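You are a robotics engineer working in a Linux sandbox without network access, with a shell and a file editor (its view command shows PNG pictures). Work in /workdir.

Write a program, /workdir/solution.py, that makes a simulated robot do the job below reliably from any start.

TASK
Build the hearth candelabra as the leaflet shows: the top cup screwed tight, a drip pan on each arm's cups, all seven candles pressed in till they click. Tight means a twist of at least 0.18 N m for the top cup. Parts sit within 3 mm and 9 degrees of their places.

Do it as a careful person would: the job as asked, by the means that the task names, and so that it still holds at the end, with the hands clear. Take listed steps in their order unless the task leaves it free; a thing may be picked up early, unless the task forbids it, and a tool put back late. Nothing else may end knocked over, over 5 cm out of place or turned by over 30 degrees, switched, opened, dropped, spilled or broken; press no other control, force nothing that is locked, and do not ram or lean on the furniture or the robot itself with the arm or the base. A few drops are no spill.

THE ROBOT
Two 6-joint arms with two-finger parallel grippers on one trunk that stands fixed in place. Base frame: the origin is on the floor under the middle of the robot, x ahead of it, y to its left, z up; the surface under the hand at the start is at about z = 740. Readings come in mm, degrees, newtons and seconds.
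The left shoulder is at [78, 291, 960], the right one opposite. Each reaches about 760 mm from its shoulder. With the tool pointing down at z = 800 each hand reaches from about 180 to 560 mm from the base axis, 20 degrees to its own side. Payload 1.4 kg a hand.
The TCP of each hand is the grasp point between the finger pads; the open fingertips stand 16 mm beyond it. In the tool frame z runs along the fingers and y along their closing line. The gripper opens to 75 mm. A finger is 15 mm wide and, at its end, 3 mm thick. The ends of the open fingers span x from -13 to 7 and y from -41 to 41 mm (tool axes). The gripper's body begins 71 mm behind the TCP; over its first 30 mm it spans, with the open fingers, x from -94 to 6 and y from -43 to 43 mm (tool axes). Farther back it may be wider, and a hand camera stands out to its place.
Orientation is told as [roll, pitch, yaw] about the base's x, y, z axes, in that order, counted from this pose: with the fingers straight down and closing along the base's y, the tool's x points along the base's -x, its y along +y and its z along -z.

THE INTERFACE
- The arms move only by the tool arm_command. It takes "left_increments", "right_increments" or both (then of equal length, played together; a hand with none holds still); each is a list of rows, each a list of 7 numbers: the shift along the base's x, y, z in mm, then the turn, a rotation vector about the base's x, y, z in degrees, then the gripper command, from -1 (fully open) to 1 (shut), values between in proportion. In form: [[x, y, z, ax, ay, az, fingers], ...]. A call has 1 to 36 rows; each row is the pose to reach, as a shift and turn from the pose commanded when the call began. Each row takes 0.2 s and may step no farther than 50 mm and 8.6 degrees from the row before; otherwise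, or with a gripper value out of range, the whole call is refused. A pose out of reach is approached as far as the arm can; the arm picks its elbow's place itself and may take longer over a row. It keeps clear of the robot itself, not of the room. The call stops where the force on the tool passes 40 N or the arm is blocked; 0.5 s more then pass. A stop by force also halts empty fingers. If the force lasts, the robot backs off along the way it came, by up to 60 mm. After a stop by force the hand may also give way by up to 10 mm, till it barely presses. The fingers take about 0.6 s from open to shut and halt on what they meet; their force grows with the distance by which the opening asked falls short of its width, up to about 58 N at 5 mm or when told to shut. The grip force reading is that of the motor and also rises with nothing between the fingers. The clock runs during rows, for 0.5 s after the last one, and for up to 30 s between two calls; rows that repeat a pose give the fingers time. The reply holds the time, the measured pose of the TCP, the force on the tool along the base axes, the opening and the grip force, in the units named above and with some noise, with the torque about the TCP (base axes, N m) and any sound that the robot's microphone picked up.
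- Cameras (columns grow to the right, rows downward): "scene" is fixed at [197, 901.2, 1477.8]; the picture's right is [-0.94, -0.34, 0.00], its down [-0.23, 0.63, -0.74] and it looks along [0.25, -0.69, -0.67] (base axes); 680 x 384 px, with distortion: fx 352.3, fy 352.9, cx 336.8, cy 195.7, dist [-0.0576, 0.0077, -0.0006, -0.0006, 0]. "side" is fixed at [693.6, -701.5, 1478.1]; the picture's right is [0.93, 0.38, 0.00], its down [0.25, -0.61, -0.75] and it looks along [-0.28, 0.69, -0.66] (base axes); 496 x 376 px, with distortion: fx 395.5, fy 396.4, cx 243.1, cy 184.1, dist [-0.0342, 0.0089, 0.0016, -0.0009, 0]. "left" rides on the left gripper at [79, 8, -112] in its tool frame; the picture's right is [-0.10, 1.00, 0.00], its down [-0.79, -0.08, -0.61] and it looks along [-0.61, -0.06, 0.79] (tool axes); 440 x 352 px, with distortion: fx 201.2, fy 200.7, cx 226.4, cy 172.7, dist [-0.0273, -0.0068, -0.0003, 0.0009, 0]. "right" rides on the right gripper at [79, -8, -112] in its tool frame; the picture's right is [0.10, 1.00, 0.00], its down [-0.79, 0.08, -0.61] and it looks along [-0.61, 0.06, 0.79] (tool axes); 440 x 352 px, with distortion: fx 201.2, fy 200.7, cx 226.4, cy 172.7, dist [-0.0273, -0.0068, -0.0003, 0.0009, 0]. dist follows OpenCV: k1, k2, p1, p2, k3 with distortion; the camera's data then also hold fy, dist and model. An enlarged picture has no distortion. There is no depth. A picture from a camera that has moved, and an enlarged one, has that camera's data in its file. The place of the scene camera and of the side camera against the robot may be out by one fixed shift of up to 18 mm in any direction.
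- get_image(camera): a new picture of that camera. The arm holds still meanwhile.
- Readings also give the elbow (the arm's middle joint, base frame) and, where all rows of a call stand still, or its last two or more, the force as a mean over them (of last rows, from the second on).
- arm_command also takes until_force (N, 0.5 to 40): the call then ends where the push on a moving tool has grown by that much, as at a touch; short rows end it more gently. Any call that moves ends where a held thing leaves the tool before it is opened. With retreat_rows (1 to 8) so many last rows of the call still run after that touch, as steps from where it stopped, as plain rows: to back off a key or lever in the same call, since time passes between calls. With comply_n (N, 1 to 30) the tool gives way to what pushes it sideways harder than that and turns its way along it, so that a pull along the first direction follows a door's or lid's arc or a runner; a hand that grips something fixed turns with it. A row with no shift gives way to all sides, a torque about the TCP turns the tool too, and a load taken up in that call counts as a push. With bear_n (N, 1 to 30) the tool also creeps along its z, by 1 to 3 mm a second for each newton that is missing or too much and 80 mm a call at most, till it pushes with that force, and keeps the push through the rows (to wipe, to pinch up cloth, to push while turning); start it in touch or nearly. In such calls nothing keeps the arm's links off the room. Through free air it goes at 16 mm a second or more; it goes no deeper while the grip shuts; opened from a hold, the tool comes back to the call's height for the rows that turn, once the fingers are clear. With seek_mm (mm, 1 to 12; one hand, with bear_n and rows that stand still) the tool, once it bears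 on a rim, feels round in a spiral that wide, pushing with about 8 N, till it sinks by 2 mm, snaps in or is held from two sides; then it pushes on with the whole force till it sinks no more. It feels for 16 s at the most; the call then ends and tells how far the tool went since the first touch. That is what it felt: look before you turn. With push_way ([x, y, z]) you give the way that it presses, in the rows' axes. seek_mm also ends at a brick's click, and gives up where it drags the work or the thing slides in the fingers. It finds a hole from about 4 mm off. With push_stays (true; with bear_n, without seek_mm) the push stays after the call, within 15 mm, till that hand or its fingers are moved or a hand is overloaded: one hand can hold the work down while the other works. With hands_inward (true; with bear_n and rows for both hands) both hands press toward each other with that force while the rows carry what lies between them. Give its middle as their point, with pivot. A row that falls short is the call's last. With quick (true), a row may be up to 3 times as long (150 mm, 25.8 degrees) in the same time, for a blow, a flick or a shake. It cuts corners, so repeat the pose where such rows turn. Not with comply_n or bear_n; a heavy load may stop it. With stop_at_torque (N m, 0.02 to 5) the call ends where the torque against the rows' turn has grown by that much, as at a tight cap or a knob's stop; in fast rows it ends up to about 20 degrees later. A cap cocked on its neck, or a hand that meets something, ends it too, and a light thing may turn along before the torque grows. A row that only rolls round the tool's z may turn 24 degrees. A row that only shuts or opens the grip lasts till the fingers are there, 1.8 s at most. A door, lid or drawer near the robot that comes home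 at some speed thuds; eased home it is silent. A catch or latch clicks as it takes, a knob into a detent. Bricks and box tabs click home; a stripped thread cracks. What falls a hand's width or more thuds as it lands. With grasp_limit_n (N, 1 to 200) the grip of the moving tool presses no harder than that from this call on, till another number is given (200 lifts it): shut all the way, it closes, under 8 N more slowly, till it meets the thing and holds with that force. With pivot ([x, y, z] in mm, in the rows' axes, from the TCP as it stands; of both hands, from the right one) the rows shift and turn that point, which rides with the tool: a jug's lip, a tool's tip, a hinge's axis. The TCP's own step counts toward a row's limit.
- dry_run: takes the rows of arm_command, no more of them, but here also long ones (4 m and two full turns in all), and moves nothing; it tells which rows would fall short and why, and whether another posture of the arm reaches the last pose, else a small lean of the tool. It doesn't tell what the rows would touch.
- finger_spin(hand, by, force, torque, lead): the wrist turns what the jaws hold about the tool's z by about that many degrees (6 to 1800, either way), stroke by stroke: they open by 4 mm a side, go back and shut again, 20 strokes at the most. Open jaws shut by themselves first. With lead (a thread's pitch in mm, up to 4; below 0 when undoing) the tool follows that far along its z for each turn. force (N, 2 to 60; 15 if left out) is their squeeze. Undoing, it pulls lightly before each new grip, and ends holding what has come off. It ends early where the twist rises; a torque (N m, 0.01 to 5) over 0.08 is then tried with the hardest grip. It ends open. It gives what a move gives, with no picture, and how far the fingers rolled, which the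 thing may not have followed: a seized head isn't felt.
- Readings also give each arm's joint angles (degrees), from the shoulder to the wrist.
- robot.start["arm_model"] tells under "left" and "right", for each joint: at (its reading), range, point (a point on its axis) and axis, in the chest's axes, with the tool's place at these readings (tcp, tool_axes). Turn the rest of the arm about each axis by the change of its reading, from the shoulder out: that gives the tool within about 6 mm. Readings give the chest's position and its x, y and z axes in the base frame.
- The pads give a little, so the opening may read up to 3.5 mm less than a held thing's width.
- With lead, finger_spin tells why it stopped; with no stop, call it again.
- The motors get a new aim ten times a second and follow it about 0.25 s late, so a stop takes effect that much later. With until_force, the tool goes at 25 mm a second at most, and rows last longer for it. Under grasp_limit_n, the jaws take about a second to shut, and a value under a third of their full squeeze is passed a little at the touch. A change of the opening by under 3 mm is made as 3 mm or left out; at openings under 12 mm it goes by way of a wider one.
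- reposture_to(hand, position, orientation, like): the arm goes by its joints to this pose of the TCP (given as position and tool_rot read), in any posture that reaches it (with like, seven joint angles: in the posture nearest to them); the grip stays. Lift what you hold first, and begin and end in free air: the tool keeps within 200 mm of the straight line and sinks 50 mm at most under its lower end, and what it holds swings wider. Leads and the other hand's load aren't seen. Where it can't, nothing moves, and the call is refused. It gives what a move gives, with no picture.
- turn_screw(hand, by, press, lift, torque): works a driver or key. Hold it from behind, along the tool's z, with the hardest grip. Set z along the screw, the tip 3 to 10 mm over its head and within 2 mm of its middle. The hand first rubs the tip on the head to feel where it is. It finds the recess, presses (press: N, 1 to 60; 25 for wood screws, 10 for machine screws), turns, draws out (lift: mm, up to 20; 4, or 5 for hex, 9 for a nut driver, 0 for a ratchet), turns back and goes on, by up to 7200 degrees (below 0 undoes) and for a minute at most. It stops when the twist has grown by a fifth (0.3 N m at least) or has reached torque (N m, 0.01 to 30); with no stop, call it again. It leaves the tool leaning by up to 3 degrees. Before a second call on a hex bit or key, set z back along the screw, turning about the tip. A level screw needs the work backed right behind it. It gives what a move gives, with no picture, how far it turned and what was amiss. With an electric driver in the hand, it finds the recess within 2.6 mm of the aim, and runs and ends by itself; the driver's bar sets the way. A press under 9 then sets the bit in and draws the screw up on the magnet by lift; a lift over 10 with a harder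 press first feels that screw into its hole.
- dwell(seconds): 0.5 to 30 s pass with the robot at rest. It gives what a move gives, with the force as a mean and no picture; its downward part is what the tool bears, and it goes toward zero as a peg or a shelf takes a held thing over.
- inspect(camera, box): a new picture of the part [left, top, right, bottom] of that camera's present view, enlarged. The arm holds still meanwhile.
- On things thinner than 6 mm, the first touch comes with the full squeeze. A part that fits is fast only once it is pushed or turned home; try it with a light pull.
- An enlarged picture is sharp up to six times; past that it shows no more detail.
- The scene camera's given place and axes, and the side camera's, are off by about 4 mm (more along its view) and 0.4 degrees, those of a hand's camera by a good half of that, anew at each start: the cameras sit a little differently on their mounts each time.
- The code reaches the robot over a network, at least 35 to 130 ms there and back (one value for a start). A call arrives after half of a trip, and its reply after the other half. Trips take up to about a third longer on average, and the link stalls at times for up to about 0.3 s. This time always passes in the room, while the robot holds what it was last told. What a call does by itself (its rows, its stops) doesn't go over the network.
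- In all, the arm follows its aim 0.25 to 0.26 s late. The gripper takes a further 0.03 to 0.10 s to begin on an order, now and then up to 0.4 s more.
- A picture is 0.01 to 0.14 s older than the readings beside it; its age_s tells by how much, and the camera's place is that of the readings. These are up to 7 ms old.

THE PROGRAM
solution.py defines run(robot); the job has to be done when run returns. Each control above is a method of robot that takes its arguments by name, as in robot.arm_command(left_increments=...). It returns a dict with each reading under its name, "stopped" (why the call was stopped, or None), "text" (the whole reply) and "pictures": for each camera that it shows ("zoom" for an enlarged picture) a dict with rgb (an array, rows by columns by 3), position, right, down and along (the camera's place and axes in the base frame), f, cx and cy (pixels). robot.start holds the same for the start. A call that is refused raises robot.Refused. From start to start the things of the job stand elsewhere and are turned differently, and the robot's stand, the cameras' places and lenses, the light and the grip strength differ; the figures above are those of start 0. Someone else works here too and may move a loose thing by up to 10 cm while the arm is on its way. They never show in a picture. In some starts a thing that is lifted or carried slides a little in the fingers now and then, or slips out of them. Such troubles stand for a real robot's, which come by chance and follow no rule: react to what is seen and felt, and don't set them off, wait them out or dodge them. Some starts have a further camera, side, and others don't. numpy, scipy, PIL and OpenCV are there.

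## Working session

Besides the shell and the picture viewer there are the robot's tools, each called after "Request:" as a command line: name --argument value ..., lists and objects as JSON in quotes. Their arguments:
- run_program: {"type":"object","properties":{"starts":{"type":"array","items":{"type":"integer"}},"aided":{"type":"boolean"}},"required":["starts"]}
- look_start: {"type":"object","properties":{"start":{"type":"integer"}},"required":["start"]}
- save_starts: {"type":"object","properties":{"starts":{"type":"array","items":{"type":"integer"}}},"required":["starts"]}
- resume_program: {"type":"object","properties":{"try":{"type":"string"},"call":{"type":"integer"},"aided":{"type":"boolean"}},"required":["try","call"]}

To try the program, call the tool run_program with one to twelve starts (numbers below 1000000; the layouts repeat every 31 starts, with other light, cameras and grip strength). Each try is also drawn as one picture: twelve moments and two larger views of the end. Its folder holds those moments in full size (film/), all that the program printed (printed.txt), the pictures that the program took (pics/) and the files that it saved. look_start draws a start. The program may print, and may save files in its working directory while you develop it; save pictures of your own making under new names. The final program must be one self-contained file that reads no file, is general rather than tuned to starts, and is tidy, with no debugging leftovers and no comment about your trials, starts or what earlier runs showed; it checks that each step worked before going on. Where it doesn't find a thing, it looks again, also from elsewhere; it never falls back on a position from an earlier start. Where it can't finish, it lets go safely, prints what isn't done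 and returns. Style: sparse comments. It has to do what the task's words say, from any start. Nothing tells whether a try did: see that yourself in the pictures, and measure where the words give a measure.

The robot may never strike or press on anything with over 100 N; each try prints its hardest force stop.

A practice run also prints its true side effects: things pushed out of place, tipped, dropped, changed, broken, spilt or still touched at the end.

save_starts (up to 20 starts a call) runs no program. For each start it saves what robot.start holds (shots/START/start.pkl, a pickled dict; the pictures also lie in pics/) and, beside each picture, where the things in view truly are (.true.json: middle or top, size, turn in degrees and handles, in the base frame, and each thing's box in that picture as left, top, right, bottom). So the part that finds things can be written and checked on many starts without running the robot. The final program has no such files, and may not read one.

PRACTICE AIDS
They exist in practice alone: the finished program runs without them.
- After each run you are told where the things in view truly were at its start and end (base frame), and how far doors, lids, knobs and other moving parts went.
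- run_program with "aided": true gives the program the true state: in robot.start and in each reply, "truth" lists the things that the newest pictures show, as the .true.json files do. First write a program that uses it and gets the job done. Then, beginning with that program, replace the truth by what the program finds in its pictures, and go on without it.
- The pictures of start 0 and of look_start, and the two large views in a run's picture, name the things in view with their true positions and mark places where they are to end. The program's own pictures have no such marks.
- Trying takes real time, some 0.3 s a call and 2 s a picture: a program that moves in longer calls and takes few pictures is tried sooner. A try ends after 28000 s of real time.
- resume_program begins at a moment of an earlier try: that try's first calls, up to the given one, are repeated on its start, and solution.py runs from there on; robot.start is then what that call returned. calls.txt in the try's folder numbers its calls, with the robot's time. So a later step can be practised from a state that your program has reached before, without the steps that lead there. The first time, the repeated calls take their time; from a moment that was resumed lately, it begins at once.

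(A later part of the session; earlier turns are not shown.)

```bash
cd /workdir && cat src/k_stage.py src/i_scan.py
```

```text
# ---------------------------------------------------------------- the leaflet's design

Seat = collections.namedtuple("Seat", "name kind holder x z yaw mouth tolerance")


def leaflet():
    """The seats in the order of the steps. A part's underside meets its holder at the height `mouth`."""
    seats, z = [], ROSETTE_TOP
    for n, arm in enumerate(ARMS):
        seats += [Seat(f"sleeve {n + 1}", SLEEVE, FOOT, 0, z, 0, ROD_TOP, 2.0),
                  Seat(arm.name, arm, FOOT, 0, z + SLEEVE_HEIGHT, 60 * n, ROD_TOP, 1.2)]
        z += SLEEVE_HEIGHT + HUB_HEIGHT
    ends = [(arm, end * ARM_SPANS[arm.name]) for arm in ARMS for end in (-1, 1)]
    return [*seats, Seat("top cup", CUP, FOOT, 0, z, 0, ROD_TOP, 0.6),
            *(Seat(f"drip pan on the {arm.name}", PAN, arm, x, FLANGE_TOP, 0, SOCKET_TOP, 0.8) for arm, x in ends),
            *(Seat(f"candle on the {arm.name}", CANDLE, arm, x, SOCKET_FLOOR, 0, SOCKET_TOP, 1.2) for arm, x in ends),
            Seat("candle in the top cup", CANDLE, CUP, 0, CUP_FLOOR, 0, CUP_TOP, 1.2)]


SEATS = leaflet()


def place_of(seat):
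    return pose((seat.x, 0, seat.z)) @ spun(seat.yaw)


def ghosts_at(site):
    """The finished candelabra with its foot at a pose."""
    frames, ghosts = {FOOT: site}, [Thing(FOOT, site)]
    for seat in SEATS:
        frames[seat.kind] = frames[seat.holder] @ place_of(seat)
        ghosts.append(Thing(seat.kind, frames[seat.kind]))
    return ghosts


# ---------------------------------------------------------------- making room on the table

@contextlib.contextmanager
def supposing(thing, T):
    before = thing.T, thing.parent
    thing.T, thing.parent = T, None
    try:
        yield
    finally:
        thing.T, thing.parent = before


def shadow(*things):
    """Points that fill what the things cover when seen from above."""
    return np.concatenate([apply(t.pose, t.kind.middle + k * (t.kind.skin[::3] - t.kind.middle))[:, :2]
                           for t in things for k in (1, 0.6, 0.25)])


def gap_between(things, others):
    return cKDTree(shadow(*others)).query(shadow(*things))[0].min()


def spans(points):
    """How far points lie from the left and from the right shoulder's axis."""
    return np.array([np.linalg.norm(points[..., :2] - shoulder(side)[:2], axis=-1) for side in SIDE])


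def table_target(kind, T, tipped=False):
    """A part that is being stood up may be let go while it still leans a little."""
    tilts = vec(0, -8, 8, -16, 16) if tipped else vec(0)
    places = T @ kind.spins @ pose((0, 0, 0), about("y", tilts))[:, None]
    places = raised(places, TABLE - apply(places, kind.skin)[..., 2].min(-1))
    return Target(None, places, T[2, 3] + 30, np.abs(tilts)[:, None] / 8)


def stops_for(bench, thing, ghosts, tilt):
    """Free places on the table, as poses and targets, the handiest first."""
    kind = thing.kind
    taken = cKDTree(shadow(*(t for t in [*bench.things, *ghosts] if t is not thing)))
    spots = np.array([(x, y, TABLE) for x in range(240, 521, 20) for y in range(-600, 601, 20)], float)
    room, reach = taken.query(spots[:, :2])[0] - min(kind.radius, 45), spans(spots)
    costs = (np.abs(reach - 340).min(0) + 0.15 * np.linalg.norm(spots - thing.middle, axis=1)
             + 2 * np.maximum(70 - room, 0))
    chosen = []
    for k in np.argsort(costs):
        if room[k] < 20 or any(np.linalg.norm(spots[k] - c) < 55 for c in chosen) or not bench.on_table(spots[k], 45):
            continue
        chosen.append(spots[k])
        out = bearing(spots[k] - shoulder(list(SIDE)[reach[:, k].argmin()]))
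        for yaw in (0, 180, 40, -40, 140, -140, 90, -90) if tilt == 90 else (0,) if kind.round else (0, 30, -30, 60, -60, 90):
            T = resting(kind, pose(spots[k], about("z", out + yaw) @ about("y", tilt)) @ pose(-kind.middle))
            points = shadow(Thing(kind, T))
            if taken.query(points)[0].min() > 20 and bench.on_table(points, 15):
                yield T, table_target(kind, T, tipped=tilt == 0 and not thing.upright)
        if len(chosen) == 16:
            return


def next_stop(bench, thing, is_good, ghosts):
    """The first of at most two stops on the table that bring a thing to a good place; None if there is none."""
    last = []
    for T, stop in stops_for(bench, thing, ghosts, 0):
        with supposing(thing, T):
            if not is_good():
                continue
        if bench.plan(thing, stop, slack=np.inf):
            return stop
        last.append(stop)
        if len(last) == 8:
            break
    for T, stop in stops_for(bench, thing, ghosts, 90 if not thing.upright else 0) if last else ():
        if bench.plan(thing, stop, slack=np.inf):
            with supposing(thing, T):
                if any(bench.plan(thing, second, slack=np.inf) for second in last[:3]):
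                    return stop
    return None


def loose_parts(bench):
    return [t for t in bench.things if t.parent is None and t.kind not in (FOOT, RACK)]


def stays_handy(bench, thing, ghosts):
    """Whether a thing can still be taken with room to spare when the candelabra has been built so far."""
    ghosts = [g for g in ghosts if g.kind is not CANDLE and (g.kind is not PAN or thing.kind is PAN)]
    others = [t for t in loose_parts(bench) + bench.of(FOOT) if t is not thing]
    free, hemmed = bench.plan(thing, None, (), others), bench.plan(thing, None, ghosts, others)
    return gap_between([thing], ghosts) > 12 and (not free or bool(hemmed) and hemmed.merit > min(free.merit - 0.6, -1.2))


def make_room(bench, ghosts):
    """Moves the parts away that the candelabra would hem in, as far as they can be moved now."""
    for _ in range(12):
        stops = ((thing, next_stop(bench, thing, functools.partial(stays_handy, bench, thing, ghosts), ghosts))
                 for thing in loose_parts(bench) if not stays_handy(bench, thing, ghosts))
        thing, stop = next(((thing, stop) for thing, stop in stops if stop), (None, None))
        if stop is None:
            return
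        move(bench, thing, stop)


def clear_way(bench, thing, ghosts):
    """Moves one of the loose things that keep both hands from a part; False if that doesn't help."""
    in_way = [t for t in bench.things if t is not thing and t.seat is None and t.kind not in (FOOT, RACK)
              and gap_between([t], [thing]) < 250]
    best = bench.plan(thing, without=in_way)

    def opens(without):
        plan = bench.plan(thing, without=without)
        return plan is not None and plan.merit > best.merit - 0.8

    if best is None:
        return False
    for t in sorted(in_way, key=lambda t: -gap_between([t], [thing])):
        if opens([other for other in in_way if other is not t]):
            in_way.remove(t)
    for t in in_way:
        rest = [other for other in in_way if other is not t]
        stop = next_stop(bench, t, lambda: opens(rest) and stays_handy(bench, t, ghosts), ghosts)
        if stop:
            move(bench, t, stop)
            return True
    return False


# ---------------------------------------------------------------- a site for the foot

SCREWING_REACH = 400.0


def strain(hand, points):
    """What the least lean costs with which a hand gets at each of some points."""
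    leans = np.arange(0, 76, 5)
    T = tool_pose(points[..., None, :], bearing(points - shoulder(hand.side))[..., None], leans)
    return np.where(joint_margin(hand.joints(T)) > 8, (leans / 30) ** 2, 9).min(-1)


def site_cost(bench, site, others):
    """How ill a pose of the foot suits both arms and the things on the table; `others` maps them to their shadows."""
    star, rack = ghosts_at(site), bench.of(RACK)[0]
    candles = np.array([g.T[:3, 3] for g in star if g.kind is CANDLE])
    reach = spans(site[:3, 3])
    threading = reach[sum(spans(t.middle) for t in others if t.kind in ARMS).argmin()]
    cost = (max(reach.min() - 380, 0) / 20) ** 2 + (max(threading - 400, 0) / 20) ** 2
    cost += (np.maximum(260 - candles[:, 0], 0) ** 2).sum() / 35 ** 2
    strains = np.array([strain(hand, np.r_[[rack.middle], candles] + 105 * UP) for hand in bench.hands])
    direct, handed = np.maximum(strains[:, :1], strains[:, 1:]).min(0), strains[:, 1:].min(0) + 3
    cost += 0.4 * np.minimum(direct, handed).sum()
    outline = shadow(*(g for g in star if g.kind is not CANDLE))[::5]
    for thing, points in others.items():
        gap = points.query(outline)[0].min()
        if thing is rack:
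            cost += (max(90 - gap, 0) / 25) ** 2 + 100 * (gap < 15)
        else:
            cost += np.clip((40 - gap) / 25, 0, 1) * (1.5 if thing.kind in ARMS else 0.5)
    return cost


def sites(bench):
    """Poses for the foot within good reach of both arms, the best first."""
    foot = bench.of(FOOT)[0]
    others = {t: cKDTree(shadow(t)) for t in loose_parts(bench) + bench.of(RACK)}
    spots = [p for p in itertools.product(range(290, 431, 15), range(-120, 181, 20), [TABLE]) if bench.on_table(p, 73)]
    options = [(1.0, pose(p) @ spun(yaw)) for p in spots for yaw in range(0, 180, 15)]
    options += [(0.0, foot.pose @ spun(yaw)) for yaw in (0, 60, 120)]
    options = [(cost + site_cost(bench, T, others), T) for cost, T in options
               if spans(T[:3, 3]).min() < SCREWING_REACH]
    say("SITES", [(round(float(c), 1), T[:2, 3], round(bearing(T[:3, 0]))) for c, T in sorted(options, key=lambda option: option[0])[:3]])
    return [T for _, T in sorted(options, key=lambda option: option[0])]


def place_foot(bench):
    """Clears a site and puts the foot there, with its x axis along the long arm to come."""
    foot = bench.of(FOOT)[0]
    for site in sites(bench)[:40]:
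        ghosts, target = ghosts_at(site), table_target(FOOT, site)
        in_way = [t for t in loose_parts(bench) if gap_between([t], ghosts[:1]) < 15]
        stays = apart(site, foot.pose) < 0.1
        if not stays and not (bench.plan(foot, target, without=in_way, slack=np.inf)
                              and all(bench.plan(t, slack=np.inf) for t in in_way)):
            continue
        make_room(bench, ghosts)
        if not stays:
            if any(gap_between([t], ghosts[:1]) < 10 for t in loose_parts(bench)):
                continue
            move(bench, foot, target)
        foot.T = foot.T @ spun(60 * round(wrap(bearing(site[:3, 0]) - bearing(foot.pose[:3, 0])) / 60))
        foot.home = True
        make_room(bench, ghosts_at(foot.pose))
        return
    raise Trouble("there is no place for the foot")
# ---------------------------------------------------------------- finding things on the table

COLOURS = {"wood": [RACK], "brass": [FOOT, *ARMS, CUP, PAN, SLEEVE], "pale": [CANDLE]}
AREAS = {"wood": (3000, 40000), "brass": (200, 9000), "pale": (250, 5000)}
# From where to look: the bearing (outward) and distance from the shoulder, the height, the tool's turn and its lean.
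OUTLOOKS = [(20, 340, 1050, 0, 15), (0, 340, 980, 40, 0), (-30, 300, 980, 75, -15), (-30, 260, 980, 30, 0),
            (-30, 460, 980, -40, 15), (30, 380, 1020, 40, 15), (-5, 440, 1000, 0, 15), (-45, 300, 980, 10, 0),
            (-25, 500, 1030, 0, 30), (15, 220, 980, 0, 0), (5, 460, 1010, -25, 25), (-20, 380, 1100, 0, 30)]


def in_sight(hand, pic, kind, T):
    """The share of a thing that is in the picture and not behind the gripper."""
    points = apply(T, kind.skin)
    return np.mean(pic.sees(points) & ~hidden(points, pic.eye, gripper_solids(round(hand.width)), hand.pose))


def resting_poses(kind, tilt, pic, pixel):
    """A thing's poses, all round, with its most striking spot on a pixel."""
    period = 360 if tilt == 90 or kind in ARMS else 360 // len(kind.spins)
    for yaw in (0,) if kind.round and tilt != 90 else range(0, period, 10):
        T = resting(kind, pose((0, 0, 0), about("z", yaw) @ about("y", tilt)))
        spot = apply(T, kind.spot)
        yield shifted(T, pic.on_level(pixel, spot[2]) - spot)


def agreement(pic, mask, kind, T, blockers):
    """How well the patches of a colour and the thing's parts of that colour cover each other."""
    model, shown = cover(pic, [(kind.patches, T)]), mask.astype(np.uint8)
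    cv2.drawContours(shown, cv2.findContours(shown, cv2.RETR_EXTERNAL, cv2.CHAIN_APPROX_SIMPLE)[0], -1, 1, -1)
    near = morph(model, cv2.MORPH_DILATE, min(8 * pic.scale(T[:3, 3]), 30)) & ~cover(pic, blockers)
    return (near & model & (shown > 0)).sum() / ((near & (model | (shown > 0))).sum() + 1)


def best_match(bench, hand, pic, colour, choices):
    """The (kind, fit) that explains a picture best among choices of (kind, poses), or None."""
    blockers, masks = bench.blockers(hand, pic), colour_masks(pic, hand.table_tint)
    mask = ~masks["table"] if colour == "wood" else masks[colour]
    rough = [(*found, kind) for kind, poses in choices
             for found in search(pic, kind.solids, poses, 60 if kind is RACK else 15, blockers, 3)[:1]]
    best, most = None, 0
    for _, T, kind in sorted(rough, key=lambda item: -item[0])[:4]:
        spread = bench.belief.spread(hand.camera.errors(apply(T, kind.spot))) + np.diag(vec(4, 4, 0, 0, 0, 4) ** 2)
        fit = locate(pic, kind.solids, T, kind.spot, spread, blockers, kind.round, 10)
        agreed = agreement(pic, mask, kind, fit.T, blockers)
        say("    match", kind.name, round(T[2, 2]), _, fit.support, agreed)
        if fit.support > 0.42 and agreed > 0.45 and fit.support + agreed > most:
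            best, most = (kind, fit), fit.support + agreed
    return best


def identify(bench, hand, wide, pixel, colour):
    """Looks closely at a patch of colour, and adds the thing that it turns out to be."""
    pic = hand.zoom([wide.on_level(pixel, TABLE + 20)], 150 if colour == "wood" else 65)
    kinds = [kind for kind in COLOURS[colour] if kind not in ARMS[1:]]
    match = pic and best_match(bench, hand, pic, colour, [(kind, list(resting_poses(kind, tilt, wide, pixel)))
                                                          for kind in kinds for tilt in kind.tilts])
    if match and match[0] in ARMS:
        cup = match[1].T @ pose(match[0].spot)
        choices = [(kind, cup @ spun((-4, -2, 0, 2, 4)) @ pose(-kind.spot)) for kind in ARMS]
        choices = [(kind, poses) for kind, poses in choices if in_sight(hand, wide, kind, poses[2]) > 0.85]
        pic = choices and hand.zoom(apply(choices[0][1][2], choices[0][0].skin), 15)
        match = pic and best_match(bench, hand, pic, colour, choices)
    if not match or match[0] not in bench.missing() or in_sight(hand, wide, match[0], match[1].T) < 0.6:
        return
    kind, fit = match
    thing = bench.add(kind, resting(kind, fit.T), sigma=ON_TABLE * [5, 5, 1, 1, 1, 3])
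    if not bench.believe(pic, against(thing, hand.camera, apply(thing.pose, kind.spot)), thing.pose, kind.spot, fit):
        bench.forget(thing)
    elif kind is RACK:
        count_candles(bench, hand, thing)
    say("  found", kind.name, thing in bench.things, thing.middle)


def count_candles(bench, hand, rack):
    eye = apply(inv(rack.pose), hand.camera.pose[:3, 3])
    for hole in sorted(RACK_HOLES, key=lambda hole: np.linalg.norm(hole - eye)):
        T = rack.pose @ pose(hole)
        if CANDLE in bench.missing() and all(apart(t.pose, T) > 15 for t in bench.things):
            candle = bench.add(CANDLE, T, rack, SEATED)
            if not bench.measure(hand, candle, least=0.55):
                bench.forget(candle)


def scan(bench, hand):
    """Takes a wide picture, forgets the things that are gone from it and looks for those that are missing."""
    pic = hand.view()
    gripper = morph(cover(pic, bench.blockers(hand, pic)[:1]), cv2.MORPH_DILATE, 4)
    if hand.table_tint is None:
        x, y, _ = np.moveaxis(pic.on_level(np.dstack(np.indices(gripper.shape)[::-1]), TABLE), 2, 0)
        hand.table_tint = np.median(tints(pic)[~gripper & (np.abs(x - 450) < 150) & (np.abs(y) < 450)], 0)
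    masks = colour_masks(pic, hand.table_tint)
    table = morph(masks["table"], cv2.MORPH_OPEN, 2) & ~gripper
    for thing in [t for t in bench.things if t.parent is None and in_sight(hand, pic, t.kind, t.pose) > 0.6]:
        if deviation(bench.belief.spread(against(thing, hand.camera, thing.middle))) > 3:
            bench.measure(hand, thing)
            pic.T = hand.camera.pose
        own = cover(pic, [(thing.kind.solids, thing.pose)]) & ~gripper
        if (own & table).sum() > 0.7 * own.sum() and not any(t.seat for t in bench.things if t.root is thing):
            bench.forget(thing)
    for rack in bench.of(RACK):
        if in_sight(hand, pic, RACK, raised(rack.pose, 70)) > 0.6:
            count_candles(bench, hand, rack)
    inside, cut = filled(pic, [b for b in blobs(table) if len(b) > 400][:1]), gripper.copy()
    cut[[0, -1]] = cut[:, [0, -1]] = True
    for colour, kinds in COLOURS.items():
        mask = morph(masks[colour], cv2.MORPH_CLOSE, 8 if colour == "wood" else 1)
        for blob in blobs(mask & ~morph(cover(pic, bench.blockers(hand, pic)), cv2.MORPH_DILATE, 3)):
            area = len(blob) / pic.scale(pic.on_level(blob.mean(0), TABLE)) ** 2
            if (set(kinds) & bench.missing() and AREAS[colour][0] < area < AREAS[colour][1]
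                    and share(inside, blob) > 0.4 and share(cut, blob) < 0.01
                    and share(cover(pic, bench.blockers(hand, pic)[1:]), blob) < 0.5):
                say("  seed", colour, pic.on_level(blob.mean(0), TABLE + 15), area)
                identify(bench, hand, pic, blob.mean(0), colour)
                pic.T = hand.camera.pose
    if deviation(bench.belief.spread(hand.camera.errors(pic.on_level(pic.centre, TABLE)))) < 12:
        return [(pic, table, masks["pale"] & ~gripper)]
    return []


def chart(bench, views):
    """Finds the table's edges, and puts up sloping walls where something pale, like the leaflet, stands at its back."""
    cells = np.dstack([*np.meshgrid(np.arange(100, 900, 10), np.arange(-900, 1000, 10)), np.full((190, 80), TABLE)])
    table, blocked = np.zeros((2, 190, 80), bool)
    for pic, table_pixels, pale in views:
        known = morph(cover(pic, [(t.kind.solids, t.pose) for t in bench.things]), cv2.MORPH_DILATE, 8)
        for grid, mask in ((table, table_pixels), (blocked, morph(pale & ~known, cv2.MORPH_OPEN, 2))):
            grid |= pic.sees(cells) & (sample(mask.astype(np.float32), pic.project(cells)) > 0.9)
    if not blobs(table):
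        raise Trouble("the table isn't found")
    columns, rows = blobs(table)[0].T
    bench.table_edges = ConvexHull(cells[rows, columns, :2]).equations
    behind = cells[morph(blocked & ~table, cv2.MORPH_OPEN, 1) & (cells[..., 0] > 600)]
    for y in range(-600, 801, 50):
        strip = behind[np.abs(behind[:, 1] - y) <= 25, 0]
        if len(strip):
            bench.walls.append((pose((strip.min(), y, TABLE), about("y", 20)) @ pose((150, 0, 0)), vec(150, 25, 260), 0.0))


def look_from(bench, hand, outlook):
    azimuth, radius, height, yaw, lean = outlook
    p = shoulder(hand.side) * [1, 1, 0] + radius * heading(azimuth * SIDE[hand.side]) + height * UP
    T = tool_pose(p, (azimuth + yaw) * SIDE[hand.side], lean)
    bench.park(bench.other(hand))
    if not bench.is_free(hand, T, 25):
        return []
    hand.opening = 75.0
    bench.travel(hand, T)
    return scan(bench, hand)


def survey(bench, hands):
    """Looks from one place after another as long as something is missing; the first time it also charts the table."""
    first, views = bench.table_edges is None, []
    for batch in (OUTLOOKS[:4], OUTLOOKS[4:8], OUTLOOKS[8:]):
        for hand, outlook in itertools.product(hands, batch):
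            if bench.missing() or first and outlook in OUTLOOKS[:4]:
                views += look_from(bench, hand, outlook)
    if first:
        chart(bench, views)


def look_round(bench, thing, loose):
    """Measures a thing from other places, till it is seen."""
    skin, options = apply(thing.pose, thing.kind.skin), []
    for hand, yaw, lean in itertools.product(bench.hands, (0, -40, 40), (0, 20, 40, 60)):
        T = tool_pose(thing.middle, bearing(thing.middle - shoulder(hand.side)) + yaw, lean) @ pose((-30, 0, -130))
        if bench.is_free(hand, T, 25):
            eye = apply(T, hand.camera.T[:3, 3])
            behind = [hidden(skin, eye, t.kind.solids, t.pose) for t in bench.things if t is not thing]
            options.append((np.any(behind, 0).mean() + 0.1 * (hand is not bench.hands[0]), hand, T))
    for _, hand, T in sorted(options, key=lambda option: option[0])[:3]:
        bench.park(bench.other(hand))
        bench.travel(hand, T)
        if bench.measure(hand, thing, loose):
            return True
    return False
```

```bash
cd /workdir && cat src/c_vision.py exp/dev_base.py; cat tmp/fits.py tmp/calls.py tmp/lay.py | head -120
```

```text
# ---------------------------------------------------------------- pictures and model fitting

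class Picture:
    """An undistorted picture with the camera pose `T` (x right, y down, z along the view)."""

    def __init__(self, data):
        self.f, self.centre = float(data["f"]), vec(data["cx"], data["cy"])
        self.rgb = np.asarray(data["rgb"])
        self.size = vec(self.rgb.shape[1], self.rgb.shape[0])
        if data.get("dist") is not None:
            K = np.array([[self.f, 0, self.centre[0]], [0, data.get("fy", self.f), self.centre[1]], [0, 0, 1]])
            square = np.array([[self.f, 0, self.centre[0]], [0, self.f, self.centre[1]], [0, 0, 1]])
            self.rgb = cv2.undistort(self.rgb, K, np.array(data["dist"], float), None, square)
        u, _, vt = np.linalg.svd(np.array([data["right"], data["down"], data["along"]], float).T)
        self.T = pose(data["position"], u @ vt)
        self.image = self.rgb.astype(np.float32)
        self.smooth = cv2.GaussianBlur(self.image, (0, 0), 0.8)
        self.level = cv2.GaussianBlur(self.image.mean(2), (0, 0), 4) + 25

    @property
    def eye(self):
        return self.T[:3, 3]

    def project(self, points):
        p = (np.asarray(points) - self.eye) @ self.T[:3, :3]
        return self.centre + self.f * p[..., :2] / np.maximum(p[..., 2:], 1.0)

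    def ray(self, pixel):
        p = (np.asarray(pixel, float) - self.centre) / self.f
        return np.concatenate([p, np.ones_like(p[..., :1])], -1) @ self.T[:3, :3].T

    def on_level(self, pixel, z):
        d = self.ray(pixel)
        return self.eye + d * (z - self.eye[2]) / np.minimum(d[..., 2:], -1e-3)

    def sees(self, points, margin=3.0):
        uv = self.project(points)
        ahead = (np.asarray(points) - self.eye) @ self.T[:3, 2] > 10
        return ahead & ((uv > margin) & (uv < self.size - 1 - margin)).all(-1)

    def scale(self, point):
        """Pixels per millimetre at a point."""
        return self.f / max((point - self.eye) @ self.T[:3, 2], 20.0)


def sample(image, uv):
    uv = uv.astype(np.float32)
    return cv2.remap(image, uv[..., 0], uv[..., 1], cv2.INTER_LINEAR, borderMode=cv2.BORDER_REPLICATE)


def visible_edges(pic, solids, T, blockers=(), spacing=5.0):
    """Edge points and tangents, in the part's own frame, that the picture can show."""
    eye = apply(inv(T), pic.eye)
    centre = apply(T, np.mean([sum(s.bounds()) / 2 for s in solids], 0))
    step = spacing / pic.scale(centre)
    E = np.concatenate([e for s in solids for e in s.edges(eye, step)])
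    E = E[pic.sees(apply(T, E[:, :3]))]
    E = E[~hidden(E[:, :3], eye, solids)]
    for other, where in blockers:
        E = E[~hidden(apply(T, E[:, :3]), pic.eye, other, where)]
    return E


def in_picture(pic, E, T):
    P = apply(T, E[:, :3])
    uv = pic.project(P)
    t = pic.project(P + 0.05 * E[:, 3:] @ T[:3, :3].T) - uv
    t /= np.linalg.norm(t, axis=1, keepdims=True) + 1e-12
    return P, uv, t[:, ::-1] * [1, -1]


def edge_offsets(pic, uv, normal, reach):
    """For each point, how far along its normal the nearest clear edge lies, and how clear it is."""
    s = np.arange(-math.ceil(reach) - 2, math.ceil(reach) + 2.1, 0.5)
    line = uv[:, None] + s[None, :, None] * normal[:, None]
    along = (normal[:, ::-1] * [1, -1])[:, None]
    profile = sum(sample(pic.smooth, line + k * along) for k in (-2, 0, 2)) / 3
    slope = np.linalg.norm(profile[:, 2:] - profile[:, :-2], axis=2) / sample(pic.level, uv[:, None])
    s = s[1:-1]
    peak = (slope[:, 1:-1] >= slope[:, :-2]) & (slope[:, 1:-1] > slope[:, 2:]) & (np.abs(s[1:-1]) <= reach)
    merit = peak * slope[:, 1:-1] / (slope[:, 1:-1] + 0.08) * np.exp(-(s[1:-1] / reach) ** 2)
    i, k = np.arange(len(uv)), merit.argmax(1) + 1
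    a, b, c = slope[i, k - 1], slope[i, k], slope[i, k + 1]
    offset = s[k] + 0.25 * np.clip((c - a) / np.maximum(2 * b - a - c, 1e-9), -1, 1)
    return offset, (merit.max(1) > 0) * b * b / (b * b + 0.05 ** 2)


class Fit:
    """A fitted pose; `support` is the share of the expected edges that the picture shows."""

    def __init__(self, T, support=0.0, count=0, information=np.zeros((6, 6))):
        self.T, self.support, self.count, self.information = T, support, count, information


def displaced(T, pivot, twist):
    """The pose shifted, and turned about its own point `pivot`."""
    at = apply(T, pivot)
    return pose(at + twist[:3], turn(twist[3:])) @ pose(-at) @ T


def twist_to(T, pivot, other):
    return np.r_[apply(other, pivot) - apply(T, pivot), rotvec_of(other[:3, :3] @ T[:3, :3].T)]


def refine(pic, solids, T, pivot, prior, stiffness, blockers=(), reaches=(8, 6, 4, 3, 2, 2, 1.5)):
    """Moves a pose till the model's edges lie on the picture's, while a spring draws it to the prior."""
    for n, reach in enumerate(reaches):
        if n in (0, 3):
            E = visible_edges(pic, solids, T, blockers)
            if len(E) < 20:
                return Fit(T)
        P, uv, normal = in_picture(pic, E, T)
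        offset, clear = edge_offsets(pic, uv, normal, reach)
        depth = (P - pic.eye) @ pic.T[:3, 2]
        pull = np.c_[normal * pic.f, -(normal * (uv - pic.centre)).sum(1)] / depth[:, None] @ pic.T[:3, :3].T
        J = np.c_[pull, np.radians(np.cross(P - apply(T, pivot), pull))]
        back, step = twist_to(T, pivot, prior), np.zeros(6)
        for width in (reach, reach * 0.6, reach * 0.4):
            weight = clear / (1 + ((offset - J @ step) / width) ** 2) ** 2 / (reach * reach)
            information = J.T @ (J * weight[:, None])
            step = np.linalg.solve(information + stiffness, J.T @ (weight * offset) + stiffness @ back)
        T = displaced(T, pivot, step)
    return Fit(T, float((clear * (np.abs(offset - J @ step) < 1.0)).mean()), len(E), information)


def edge_field(pic, shrink):
    """Edge direction (as a doubled angle) weighted by how clear the edge is."""
    image = cv2.resize(pic.image, None, fx=1 / shrink, fy=1 / shrink, interpolation=cv2.INTER_AREA)
    level = cv2.resize(pic.level, image.shape[1::-1], interpolation=cv2.INTER_AREA)[..., None]
    gx, gy = (cv2.Sobel(image, cv2.CV_32F, *d, ksize=3) / (8 * level) for d in ((1, 0), (0, 1)))
    field = np.dstack([(gx * gx - gy * gy).sum(2), 2 * (gx * gy).sum(2)])
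    return cv2.GaussianBlur(field / (np.linalg.norm(field, axis=2, keepdims=True) + 0.05 ** 2), (0, 0), 0.7)


def search(pic, solids, guesses, reach, blockers=(), shrink=2):
    """Slides each guessed pose up to `reach` mm across the view; gives (score, pose), the best first."""
    field = edge_field(pic, shrink)
    found = []
    for T in guesses:
        E = visible_edges(pic, solids, T, blockers, 2.5 * shrink)
        if len(E) < 12:
            continue
        P, uv, n = in_picture(pic, E, T)
        middle = P.mean(0)
        span = int(min(reach * pic.scale(middle) / shrink, 150)) + 1
        at = np.round((uv + 0.5) / shrink - 0.5).astype(int)
        low, high = at.min(0), at.max(0) + 1
        template = np.zeros((high[1] - low[1], high[0] - low[0], 2), np.float32)
        np.add.at(template, (at[:, 1] - low[1], at[:, 0] - low[0]), np.c_[n[:, 0] ** 2 - n[:, 1] ** 2, 2 * n.prod(1)])
        padded = np.pad(field, ((span + 2, span + 2), (span + 2, span + 2), (0, 0)))
        window = padded[low[1] + 2:high[1] + 2 * span + 2, low[0] + 2:high[0] + 2 * span + 2]
        _, score, _, where = cv2.minMaxLoc(cv2.matchTemplate(window, template, cv2.TM_CCORR))
        new = unit(pic.ray(pic.project(middle) + (vec(*where) - span) * shrink))
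        moved = pic.eye + new * np.linalg.norm(middle - pic.eye) - middle
        found.append((score / (len(E) + 10), shifted(T, moved)))
    return sorted(found, key=lambda item: -item[0])


def deviation(spread):
    return math.sqrt(spread.diagonal()[:3].max())


def locate(pic, solids, T, pivot, spread, blockers=(), is_round=False, reach=np.inf):
    """The best fit of a model that is expected at pose T; `spread` is the covariance of that at the pivot."""
    axis = np.r_[0, 0, 0, T[:3, 2]] * is_round
    flat = np.eye(6) - np.outer(axis, axis)
    spread = flat @ spread @ flat + np.diag(vec(0.5, 0.5, 0.5, 0.2, 0.2, 0.2) ** 2)
    view = unit(apply(T, pivot) - pic.eye)
    errors = 1.2 * np.random.default_rng(0).multivariate_normal(np.zeros(6), spread, 12)
    guesses = [displaced(T, pivot, np.r_[view * (view @ e[:3]), e[3:]]) for e in [np.zeros(6), *errors, *-errors]]
    found = search(pic, solids, guesses, min(reach, 3.5 * deviation(spread)), blockers, 3)
    stiffness = np.linalg.inv(4 * spread)
    fits = [refine(pic, solids, start, pivot, T, stiffness, blockers) for _, start in found[:3]]
    return max(fits, key=lambda fit: fit.support, default=Fit(T))


# ---------------------------------------------------------------- colours and outlines

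def tints(pic):
    red, green, blue = np.moveaxis(np.log(pic.smooth + 6), 2, 0)
    return np.dstack([green - red, green - blue, green])


def colour_masks(pic, table_tint):
    """Sorts the pixels by their tint against the table's."""
    a, b, light = np.moveaxis(tints(pic) - table_tint, 2, 0)
    brass = (b > 0.28) & (b > -0.9 * a) & (light > -1.5)
    wood = (a < -0.3) & ~brass & (light > -1)
    return {"table": (np.abs(a) < 0.09) & (np.abs(b) < 0.12) & (light > -1), "brass": brass, "wood": wood,
            "pale": (a < -0.09) & ~brass & ~wood & (light > -0.5)}


def morph(mask, how, pixels):
    kernel = cv2.getStructuringElement(cv2.MORPH_ELLIPSE, (2 * int(pixels) + 1,) * 2)
    return cv2.morphologyEx(mask.astype(np.uint8), how, kernel) > 0


def filled(pic, outlines):
    mask = np.zeros(pic.rgb.shape[:2], np.uint8)
    for outline in outlines:
        cv2.fillConvexPoly(mask, cv2.convexHull(np.round(outline).astype(np.int32)), 1)
    return mask > 0


def cover(pic, items):
    """The pixels that are covered by some (solids, pose) pairs."""
    pieces = (apply(T, hull) for solids, T in items for solid in solids for hull in solid.hulls())
    return filled(pic, (pic.project(P) for P in pieces if ((P - pic.eye) @ pic.T[:3, 2] > 5).any()))


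def blobs(mask):
    """The pixels of each patch of a mask, the largest first."""
    count, labels = cv2.connectedComponents(morph(mask, cv2.MORPH_OPEN, 1).astype(np.uint8))
    return sorted((np.argwhere(labels == k)[:, ::-1] for k in range(1, count)), key=len, reverse=True)


def share(mask, pixels):
    return mask[pixels[:, 1], pixels[:, 0]].mean()
import pickle, traceback, time, io, os
import warnings; warnings.simplefilter('ignore')
np.set_printoptions(precision=2, suppress=True, linewidth=170)
class Rec:
    """Logs calls."""
    def __init__(s, robot):
        s.r=robot; s.start=robot.start; s.Refused=robot.Refused; s.calls=[]; s.notes=[]; s.n=0; s.truth=robot.start.get('truth'); s.fits=[]; s.t=robot.start.get('t',0)
    def __getattr__(s, name):
        if name.startswith('__'): raise AttributeError(name)
        def call(**k):
            s.n+=1
            r=getattr(s.r,name)(**k)
            if r.get('truth'): s.truth=r['truth']
            s.t=r.get('t',s.t)
            s.calls.append((s.n,name,k,{a:({c:{x:y for x,y in p.items() if x!='rgb'} for c,p in b.items()} if a=='pictures' and b else b) for a,b in r.items()}))
            if r.get('stopped'): say('STOP',name,r['stopped'])
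            snd=[l for l in r.get('text','').split('\n') if 'sound' in l.lower() or 'heard' in l.lower()]
            if snd: say('SOUND',snd)
            return r
        return call
REC=None
def say(*a):
    REC.notes.append(f'[{REC.n} {REC.t:.0f}s] '+' '.join(('%.2f'%x if isinstance(x,float) else str(x)) for x in a))
_locate=locate
def locate(pic,solids,T,pivot,spread,blockers=(),is_round=False,reach=np.inf):
    f=_locate(pic,solids,T,pivot,spread,blockers,is_round,reach)
    name=next((k.name for k in globals().values() if isinstance(k,Kind) and k.solids is solids),None) or next((k.name for k in ARMS if k.solids is solids),'gripper')
    d=twist_to(T,pivot,f.T)
    if reach==np.inf: say('  fit',name,'sup %.2f n %d'%(f.support,f.count),'d',d.round(1),'sd',np.sqrt(spread.diagonal()).round(1))
    REC.fits.append(dict(n=REC.n,name=name,cam=pic.T.copy(),T0=T.copy(),T=f.T.copy(),support=f.support,pivot=pivot,spread=spread,blockers=[(next((k.name for k in KINDS_ALL if k.solids is s),None) or ('g',round(2*abs(s[1].corners[0,1]))),w.copy()) for s,w in blockers]))
    return f
KINDS_ALL=[k for k in list(globals().values()) if isinstance(k,Kind)]+ARMS
_upd=Belief.update
def upd(s,*a,**k):
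    ok=_upd(s,*a,**k)
    if not ok: say('  GATED')
    return ok
Belief.update=upd
class Pk(pickle.Pickler):
    def persistent_id(s,o):
        if isinstance(o,Rec): return 'robot'
        if isinstance(o,Kind): return 'kind:'+o.name
        if isinstance(o,Seat): return 'seat:%d'%[x is o for x in SEATS].index(True)
        if isinstance(o,type) and o.__name__ in globals() and globals()[o.__name__] is o and o.__module__==Kind.__module__: return 'class:'+o.__name__
    def reducer_override(s,o):
        if type(o).__module__==Kind.__module__ and not isinstance(o,type) and hasattr(o,'__dict__') and not callable(o):
            return object.__new__,(type(o),),o.__dict__
        return NotImplemented
class Upk(pickle.Unpickler):
    def persistent_load(s,k):
        if k=='robot': return REC
        if k.startswith('seat:'): return SEATS[int(k[5:])]
        if k.startswith('kind:'): return next(x for x in KINDS_ALL if x.name==k[5:])
        return globals()[k[6:]]
def snap(b,tag=''):
    with open(f'snap_{REC.n}.pkl','wb') as f: Pk(f).dump(b)
    say('SNAP',REC.n,tag)
def unsnap(path):
    b=Upk(open(path,'rb')).load(); REC.n=int(path.split('_')[-1][:-4]); return b
def from_truth(b,start):
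    import json,glob
    seen={}
    for f in glob.glob(f'/workdir/shots/{start%31}/pics/*.true.json'):
        for t in json.load(open(f))['things']: seen[(t['name'],tuple(t['centre']))]=t
    K={'candelabra foot':FOOT,'brass sleeve':SLEEVE,'drip pan':PAN,'top cup':CUP,'long iron arm':ARMS[0],'medium iron arm':ARMS[1],'short iron arm':ARMS[2]}
    cs=[]
    for t in seen.values():
        x,y,z=t['centre']; R=about('z',t['yaw'])
        if t['name']=='top cup': R=R@about('y',90); b.add(CUP,pose(vec(x,y,TABLE+15.7)-R[:,2]*20.5,R))
        elif t['name'] in K: b.add(K[t['name']],pose((x,y,TABLE),R))
        elif t['name']=='dinner candle': cs.append((vec(x,y,TABLE),R))
    p,R=max(cs,key=lambda c:c[0][1]); rack=b.add(RACK,pose(p,R)@pose((78,26,0)))
    e=pickle.load(open('/workdir/tmp/edges.pkl','rb'))[start%31]; b.table_edges=np.array([[-1,0,e[0]+3],[0,-1,e[1]+10],[0,1,-e[2]+10]],float)
    for h in RACK_HOLES[:7]: b.add(CANDLE,rack.T@pose(h),rack,SEATED)
def of(b,kind): return [t for t in b.things if t.kind is kind]
def err(h,T): return twist_to(T,np.zeros(3),h.pose).round(1)
def force(h): return np.array(h.reply[h.side+'_contact_force'])
def truth(name): return [(t['centre'],t['yaw'],t['tilt']) for t in REC.truth if t['name']==name] if isinstance(REC.truth,list) else [(t['centre'],t['yaw'],t['tilt']) for t in REC.truth['things'] if t['name']==name]
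job=run
def main(robot): job(robot)
def run(robot):
    global REC
    REC=Rec(robot); t0=time.time()
    try: main(REC)
    except Exception: say(traceback.format_exc()[-900:]); print(REC.notes[-1][-500:])
    finally:
        open('notes.txt','w').write('\n'.join(REC.notes)+'\n'); pickle.dump((REC.calls,REC.fits),open('log.pkl','wb')); print('calls',REC.n,'real',int(time.time()-t0),'cpu',int(time.process_time()))

def at(b,kind,x,y): return min(of(b,kind),key=lambda t:np.hypot(t.middle[0]-x,t.middle[1]-y))
def shot(robot,name=None,P=None,span=110,cam='side',start=0):
    if P is None: robot.get_image(camera=cam)
    else:
        pic=Picture(pickle.load(open(f'/workdir/shots/{start}/start.pkl','rb'))['pictures'][cam]); u=pic.project(np.array(P,float)); s=span*pic.scale(np.array(P,float))
        robot.inspect(camera=cam,box=[float(v) for v in (u[0]-s,u[1]-s*.75,u[0]+s,u[1]+s*.75)])
    if name: say('TRUTH',name,truth(name))
def traced(cls,*names):
    for name in names:
        def wrap_(f,name=name):
            def g(s,*a,**k):
                r=f(s,*a,**k)
                T=next((x for x in a if isinstance(x,np.ndarray) and x.shape==(4,4)),None); h=s if isinstance(s,Hand) else next((x for x in a if isinstance(x,Hand)),None)
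                say('   ',name,h.side[0] if h else '',*([T[:3,3].round(0),'err',err(h,T),'F',force(h).round(0)] if T is not None and h else [x for x in a if isinstance(x,(int,float))]),*(['w',h.width] if name=='fingers' else []))
                return r
            return g
        setattr(cls,name,wrap_(getattr(cls,name)))
traced(Hand,"slide","settle","fingers","resync"); traced(Bench,'travel')
"""fits.py RUN n1 n2 ... | name : draws logged fits"""
from dev import *
load('src/a_geom.py','src/b_shapes.py','src/c_vision.py','src/d_parts.py')
KINDS={k.name:k for k in [v for v in list(globals().values()) if isinstance(v,Kind)]+ARMS}
def rundir(a): return sorted(glob.glob(f'/workdir/runs/{a}*'))[0] if not os.path.isdir(a) else a
def getfits(run):
    calls,fits=pickle.load(open(run+'/log.pkl','rb')); first=calls[0][0]
    return calls,fits
def picof(run,f):
    pic=Picture(readpic(picmap(run)[f['n']])); pic.T=f['cam']; return pic
@functools.lru_cache(None)
def picmap(run):
    calls,_=getfits(run); ns=[c[0] for c in calls if c[1] in('inspect','get_image')]
    fs=sorted((f for f in glob.glob(run+'/pics/*.png') if not os.path.basename(f).startswith('000')),key=lambda f:int(os.path.basename(f).split('_')[0]))
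    return dict(zip(ns[::-1],fs[::-1]))
def solids_of(n): return KINDS[n].solids if n in KINDS else gripper_solids(75 if n=='gripper' else n[1])
def blockers_of(f): return [(solids_of(n),w) for n,w in f['blockers']]
if __name__=='__main__':
    run=rundir(sys.argv[1]); calls,fits=getfits(run)
    sel=[f for f in fits if str(f['n']) in sys.argv[2:] or f['name'] in sys.argv[2:] or (sys.argv[2]=='bad' and f['support']<.5)][:12]
    k=1.5 if len(sel)<=4 else 1.2 if len(sel)<=6 else 1
    sheet([draw(picof(run,f),[(solids_of(f['name']),f['T'])],k,blockers_of(f)) for f in sel],2 if len(sel)<=4 else 3 if len(sel)<=9 else 4,labels=['%d %s %.2f'%(f['n'],f['name'],f['support']) for f in sel])
from fits import *
run=rundir(sys.argv[1]); calls,fits=getfits(run); a,b=int(sys.argv[2]),int(sys.argv[3])
for n,name,k,r in calls:
    if a<=n<=b and 't' in r and 'left_position' in r:
        h='left' if 'left_increments' in k or k.get('hand')=='left' else 'right'
        rows=k.get(h+'_increments',[[0]*7])
        T=pose(r[h+'_position'],Rotation.from_euler('xyz',r[h+'_tool_rot'],degrees=True).as_matrix()@TOOL_DOWN)
        print(n,name[:6],h[0],len(rows),np.array(rows[-1][:3]).round(1),'p',r[h+'_position'],'q',joints_for(h,T).round(1),'F',r[h+'_contact_force'],'w',r[h+'_gripper_width'],r['stopped'] or '',{x:y for x,y in k.items() if 'incr' not in x and x!='quick'} or '')
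import sys; sys.path.insert(0,'/workdir/tmp')
import numpy as np, cv2
def plan_view(g,things,label='',k=.27,extra=()):
    W,H=int(1400*k),int(640*k); im=np.full((H,W,3),235,np.uint8)
    px=lambda P:np.c_[(800-P[:,1])*k,(780-P[:,0])*k]
    for s in g['SIDE']:
        c=px(g['shoulder'](s)[None])[0]
        for r in (425,):cv2.circle(im,tuple(int(v) for v in c),int(r*k),(200,200,255),1)
    col={'foot':(150,150,150),'rack':(190,140,80),'candle':(255,255,255),'top cup':(255,0,0),'sleeve':(0,130,0),'drip pan':(230,180,0)}
    for t,ghost in [(t,0) for t in things]+[(t,1) for t in extra]:
        for s in t.kind.solids:
            P=np.concatenate(s.hulls()); h=cv2.convexHull((px(g['apply'](t.pose,P))*16).astype(np.int32))
            if ghost: cv2.polylines(im,[h],True,(255,0,255),1,cv2.LINE_AA,4)
            else: cv2.fillConvexPoly(im,h,col.get(t.kind.name,(30,30,30)),cv2.LINE_AA,4)
    cv2.drawMarker(im,tuple(int(v) for v in px(np.array([[350,0]]))[0]),(0,0,255),cv2.MARKER_CROSS,8)
    cv2.putText(im,str(label),(3,12),0,.4,(0,0,0),1); cv2.rectangle(im,(0,0),(W-1,H-1),(0,0,0),1)
    return im
def grid(ims,cols,out='/workdir/tmp/a.png'):
    ims=list(ims)+[ims[0]*0]*(-len(ims)%cols)
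    cv2.imwrite(out,np.vstack([np.hstack(ims[i:i+cols]) for i in range(0,len(ims),cols)])[...,::-1])
if __name__=='__main__':
    import fake; g=fake.g; ims=[]
    for n in range(31):
        b=g['Bench'](fake.R(n)); g['from_truth'](b,n); ims.append(plan_view(g,b.things,n))
    grid(ims,4)
```

```bash
cd /workdir && for s in 62 65 67 69 72 73 75 78 79 88 89 90; do echo "== $s"; grep -E "TROUBLE|STOP|SOUND.*(thud|crack)|REFIT" runs/027_start$s/notes.txt | cut -c1-150; done
```

```text
== 62
[449 922s] STOP arm_command stopped in row 5 (left hand): the torque grew by the amount asked; the commanded pose is now the measured one
[578 1161s] TROUBLE the drip pan isn't where it was
== 65
[430 857s] STOP arm_command stopped in row 4 (left hand): the torque grew by the amount asked; the commanded pose is now the measured one
== 67
[412 868s] STOP arm_command stopped in row 5 (right hand): the torque grew by the amount asked; the commanded pose is now the measured one
== 69
[185 314s] TROUBLE the sleeve 1 doesn't go on
[530 1079s] STOP arm_command stopped in row 13 (left hand): the torque grew by the amount asked; the commanded pose is now the measured one
[890 1793s] TROUBLE no candle can be brought to its place
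[892 1824s] TROUBLE no candle can be brought to its place
[892 1824s] TROUBLE no candle can be brought to its place
[892 1824s] TROUBLE no candle can be brought to its place
[892 1824s] TROUBLE no candle can be brought to its place
[892 1824s] TROUBLE no candle can be brought to its place
[892 1824s] TROUBLE no candle can be brought to its place
[892 1824s] TROUBLE no candle can be brought to its place
== 72
[138 205s] STOP arm_command stopped in row 6 (right hand): the held thing left the tool; the commanded pose is now the measured one
[138 205s] TROUBLE the drip pan slipped out of the fingers
[378 772s] TROUBLE the medium arm doesn't go on
[380 775s] TROUBLE there is no place for the medium arm
[382 777s] TROUBLE there is no place for the medium arm
[384 779s] TROUBLE there is no place for the medium arm
[386 781s] TROUBLE there is no place for the medium arm
[388 783s] TROUBLE there is no place for the medium arm
[390 785s] TROUBLE there is no place for the medium arm
[392 787s] TROUBLE there is no place for the medium arm
== 73
[118 166s] TROUBLE the sleeve isn't where it was
[203 362s] STOP arm_command stopped in row 4 (left hand): the held thing left the tool; the commanded pose is now the measured one
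[203 362s] TROUBLE the long arm slipped out of the fingers
[376 690s] TROUBLE the foot isn't where it was
[551 1071s] STOP arm_command stopped in row 3 (left hand): the torque grew by the amount asked; the commanded pose is now the measured one
== 75
[140 210s] STOP arm_command stopped in row 18 (right hand): the held thing left the tool; the commanded pose is now the measured one
[140 210s] SOUND ['heard: thud']
[140 210s] TROUBLE the drip pan slipped out of the fingers
[222 406s] TROUBLE the sleeve isn't where it was
[240 427s] TROUBLE the sleeve isn't where it was
[258 447s] TROUBLE the sleeve isn't where it was
[340 612s] TROUBLE the sleeve isn't where it was
[348 623s] TROUBLE the sleeve isn't where it was
[366 647s] TROUBLE the sleeve isn't where it was
[386 671s] TROUBLE the sleeve isn't where it was
[405 695s] TROUBLE the sleeve isn't where it was
[426 720s] TROUBLE the sleeve isn't where it was
[445 743s] TROUBLE the sleeve isn't where it was
[518 877s] TROUBLE the medium arm isn't where it was
[548 917s] TROUBLE the short arm isn't where it was
[630 1055s] TROUBLE no sleeve can be brought to its place
[630 1055s] TROUBLE no sleeve can be brought to its place
[630 1055s] TROUBLE no sleeve can be brought to its place
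[630 1055s] TROUBLE no sleeve can be brought to its place
[630 1055s] TROUBLE no sleeve can be brought to its place
[630 1055s] TROUBLE no sleeve can be brought to its place
[630 1055s] TROUBLE no sleeve can be brought to its place
[630 1055s] TROUBLE no sleeve can be brought to its place
== 78
[429 864s] STOP arm_command stopped in row 3 (left hand): the torque grew by the amount asked; the commanded pose is now the measured one
== 79
[435 921s] STOP arm_command stopped in row 8 (left hand): the torque grew by the amount asked; the commanded pose is now the measured one
== 88
[518 1049s] STOP arm_command stopped in row 3 (left hand): the torque grew by the amount asked; the commanded pose is now the measured one
[693 1405s] STOP arm_command stopped in row 5 (right hand): the held thing left the tool; the commanded pose is now the measured one
[693 1405s] TROUBLE the drip pan slipped out of the fingers
[814 1660s] TROUBLE the left arm is at the end of its reach
[818 1665s] TROUBLE the candle on the long arm isn't home
[820 1668s] REFIT candle on the long arm [-135.06    0.12   18.14]
== 89
[426 894s] STOP arm_command stopped in row 3 (left hand): the torque grew by the amount asked; the commanded pose is now the measured one
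[475 979s] TROUBLE there is no free way
== 90
[264 530s] STOP arm_command stopped in row 8 (left hand): the held thing left the tool; the commanded pose is now the measured one
[264 530s] TROUBLE the sleeve slipped out of the fingers
[274 544s] STOP arm_command stopped in row 9 (left hand): the held thing left the tool; the commanded pose is now the measured one
[274 544s] TROUBLE the sleeve slipped out of the fingers
[580 1189s] STOP arm_command stopped in row 4 (left hand): the torque grew by the amount asked; the commanded pose is now the measured one
[646 1278s] TROUBLE the drip pan on the long arm doesn't go on
[687 1340s] TROUBLE the drip pan on the long arm doesn't go on
[710 1393s] TROUBLE the drip pan can't be put down as it is held
[758 1480s] TROUBLE the drip pan on the long arm doesn't go on
[800 1548s] TROUBLE the drip pan on the long arm doesn't go on
[841 1611s] TROUBLE the drip pan on the long arm doesn't go on
[885 1687s] TROUBLE the drip pan on the long arm doesn't go on
[930 1770s] TROUBLE the drip pan on the long arm doesn't go on
```

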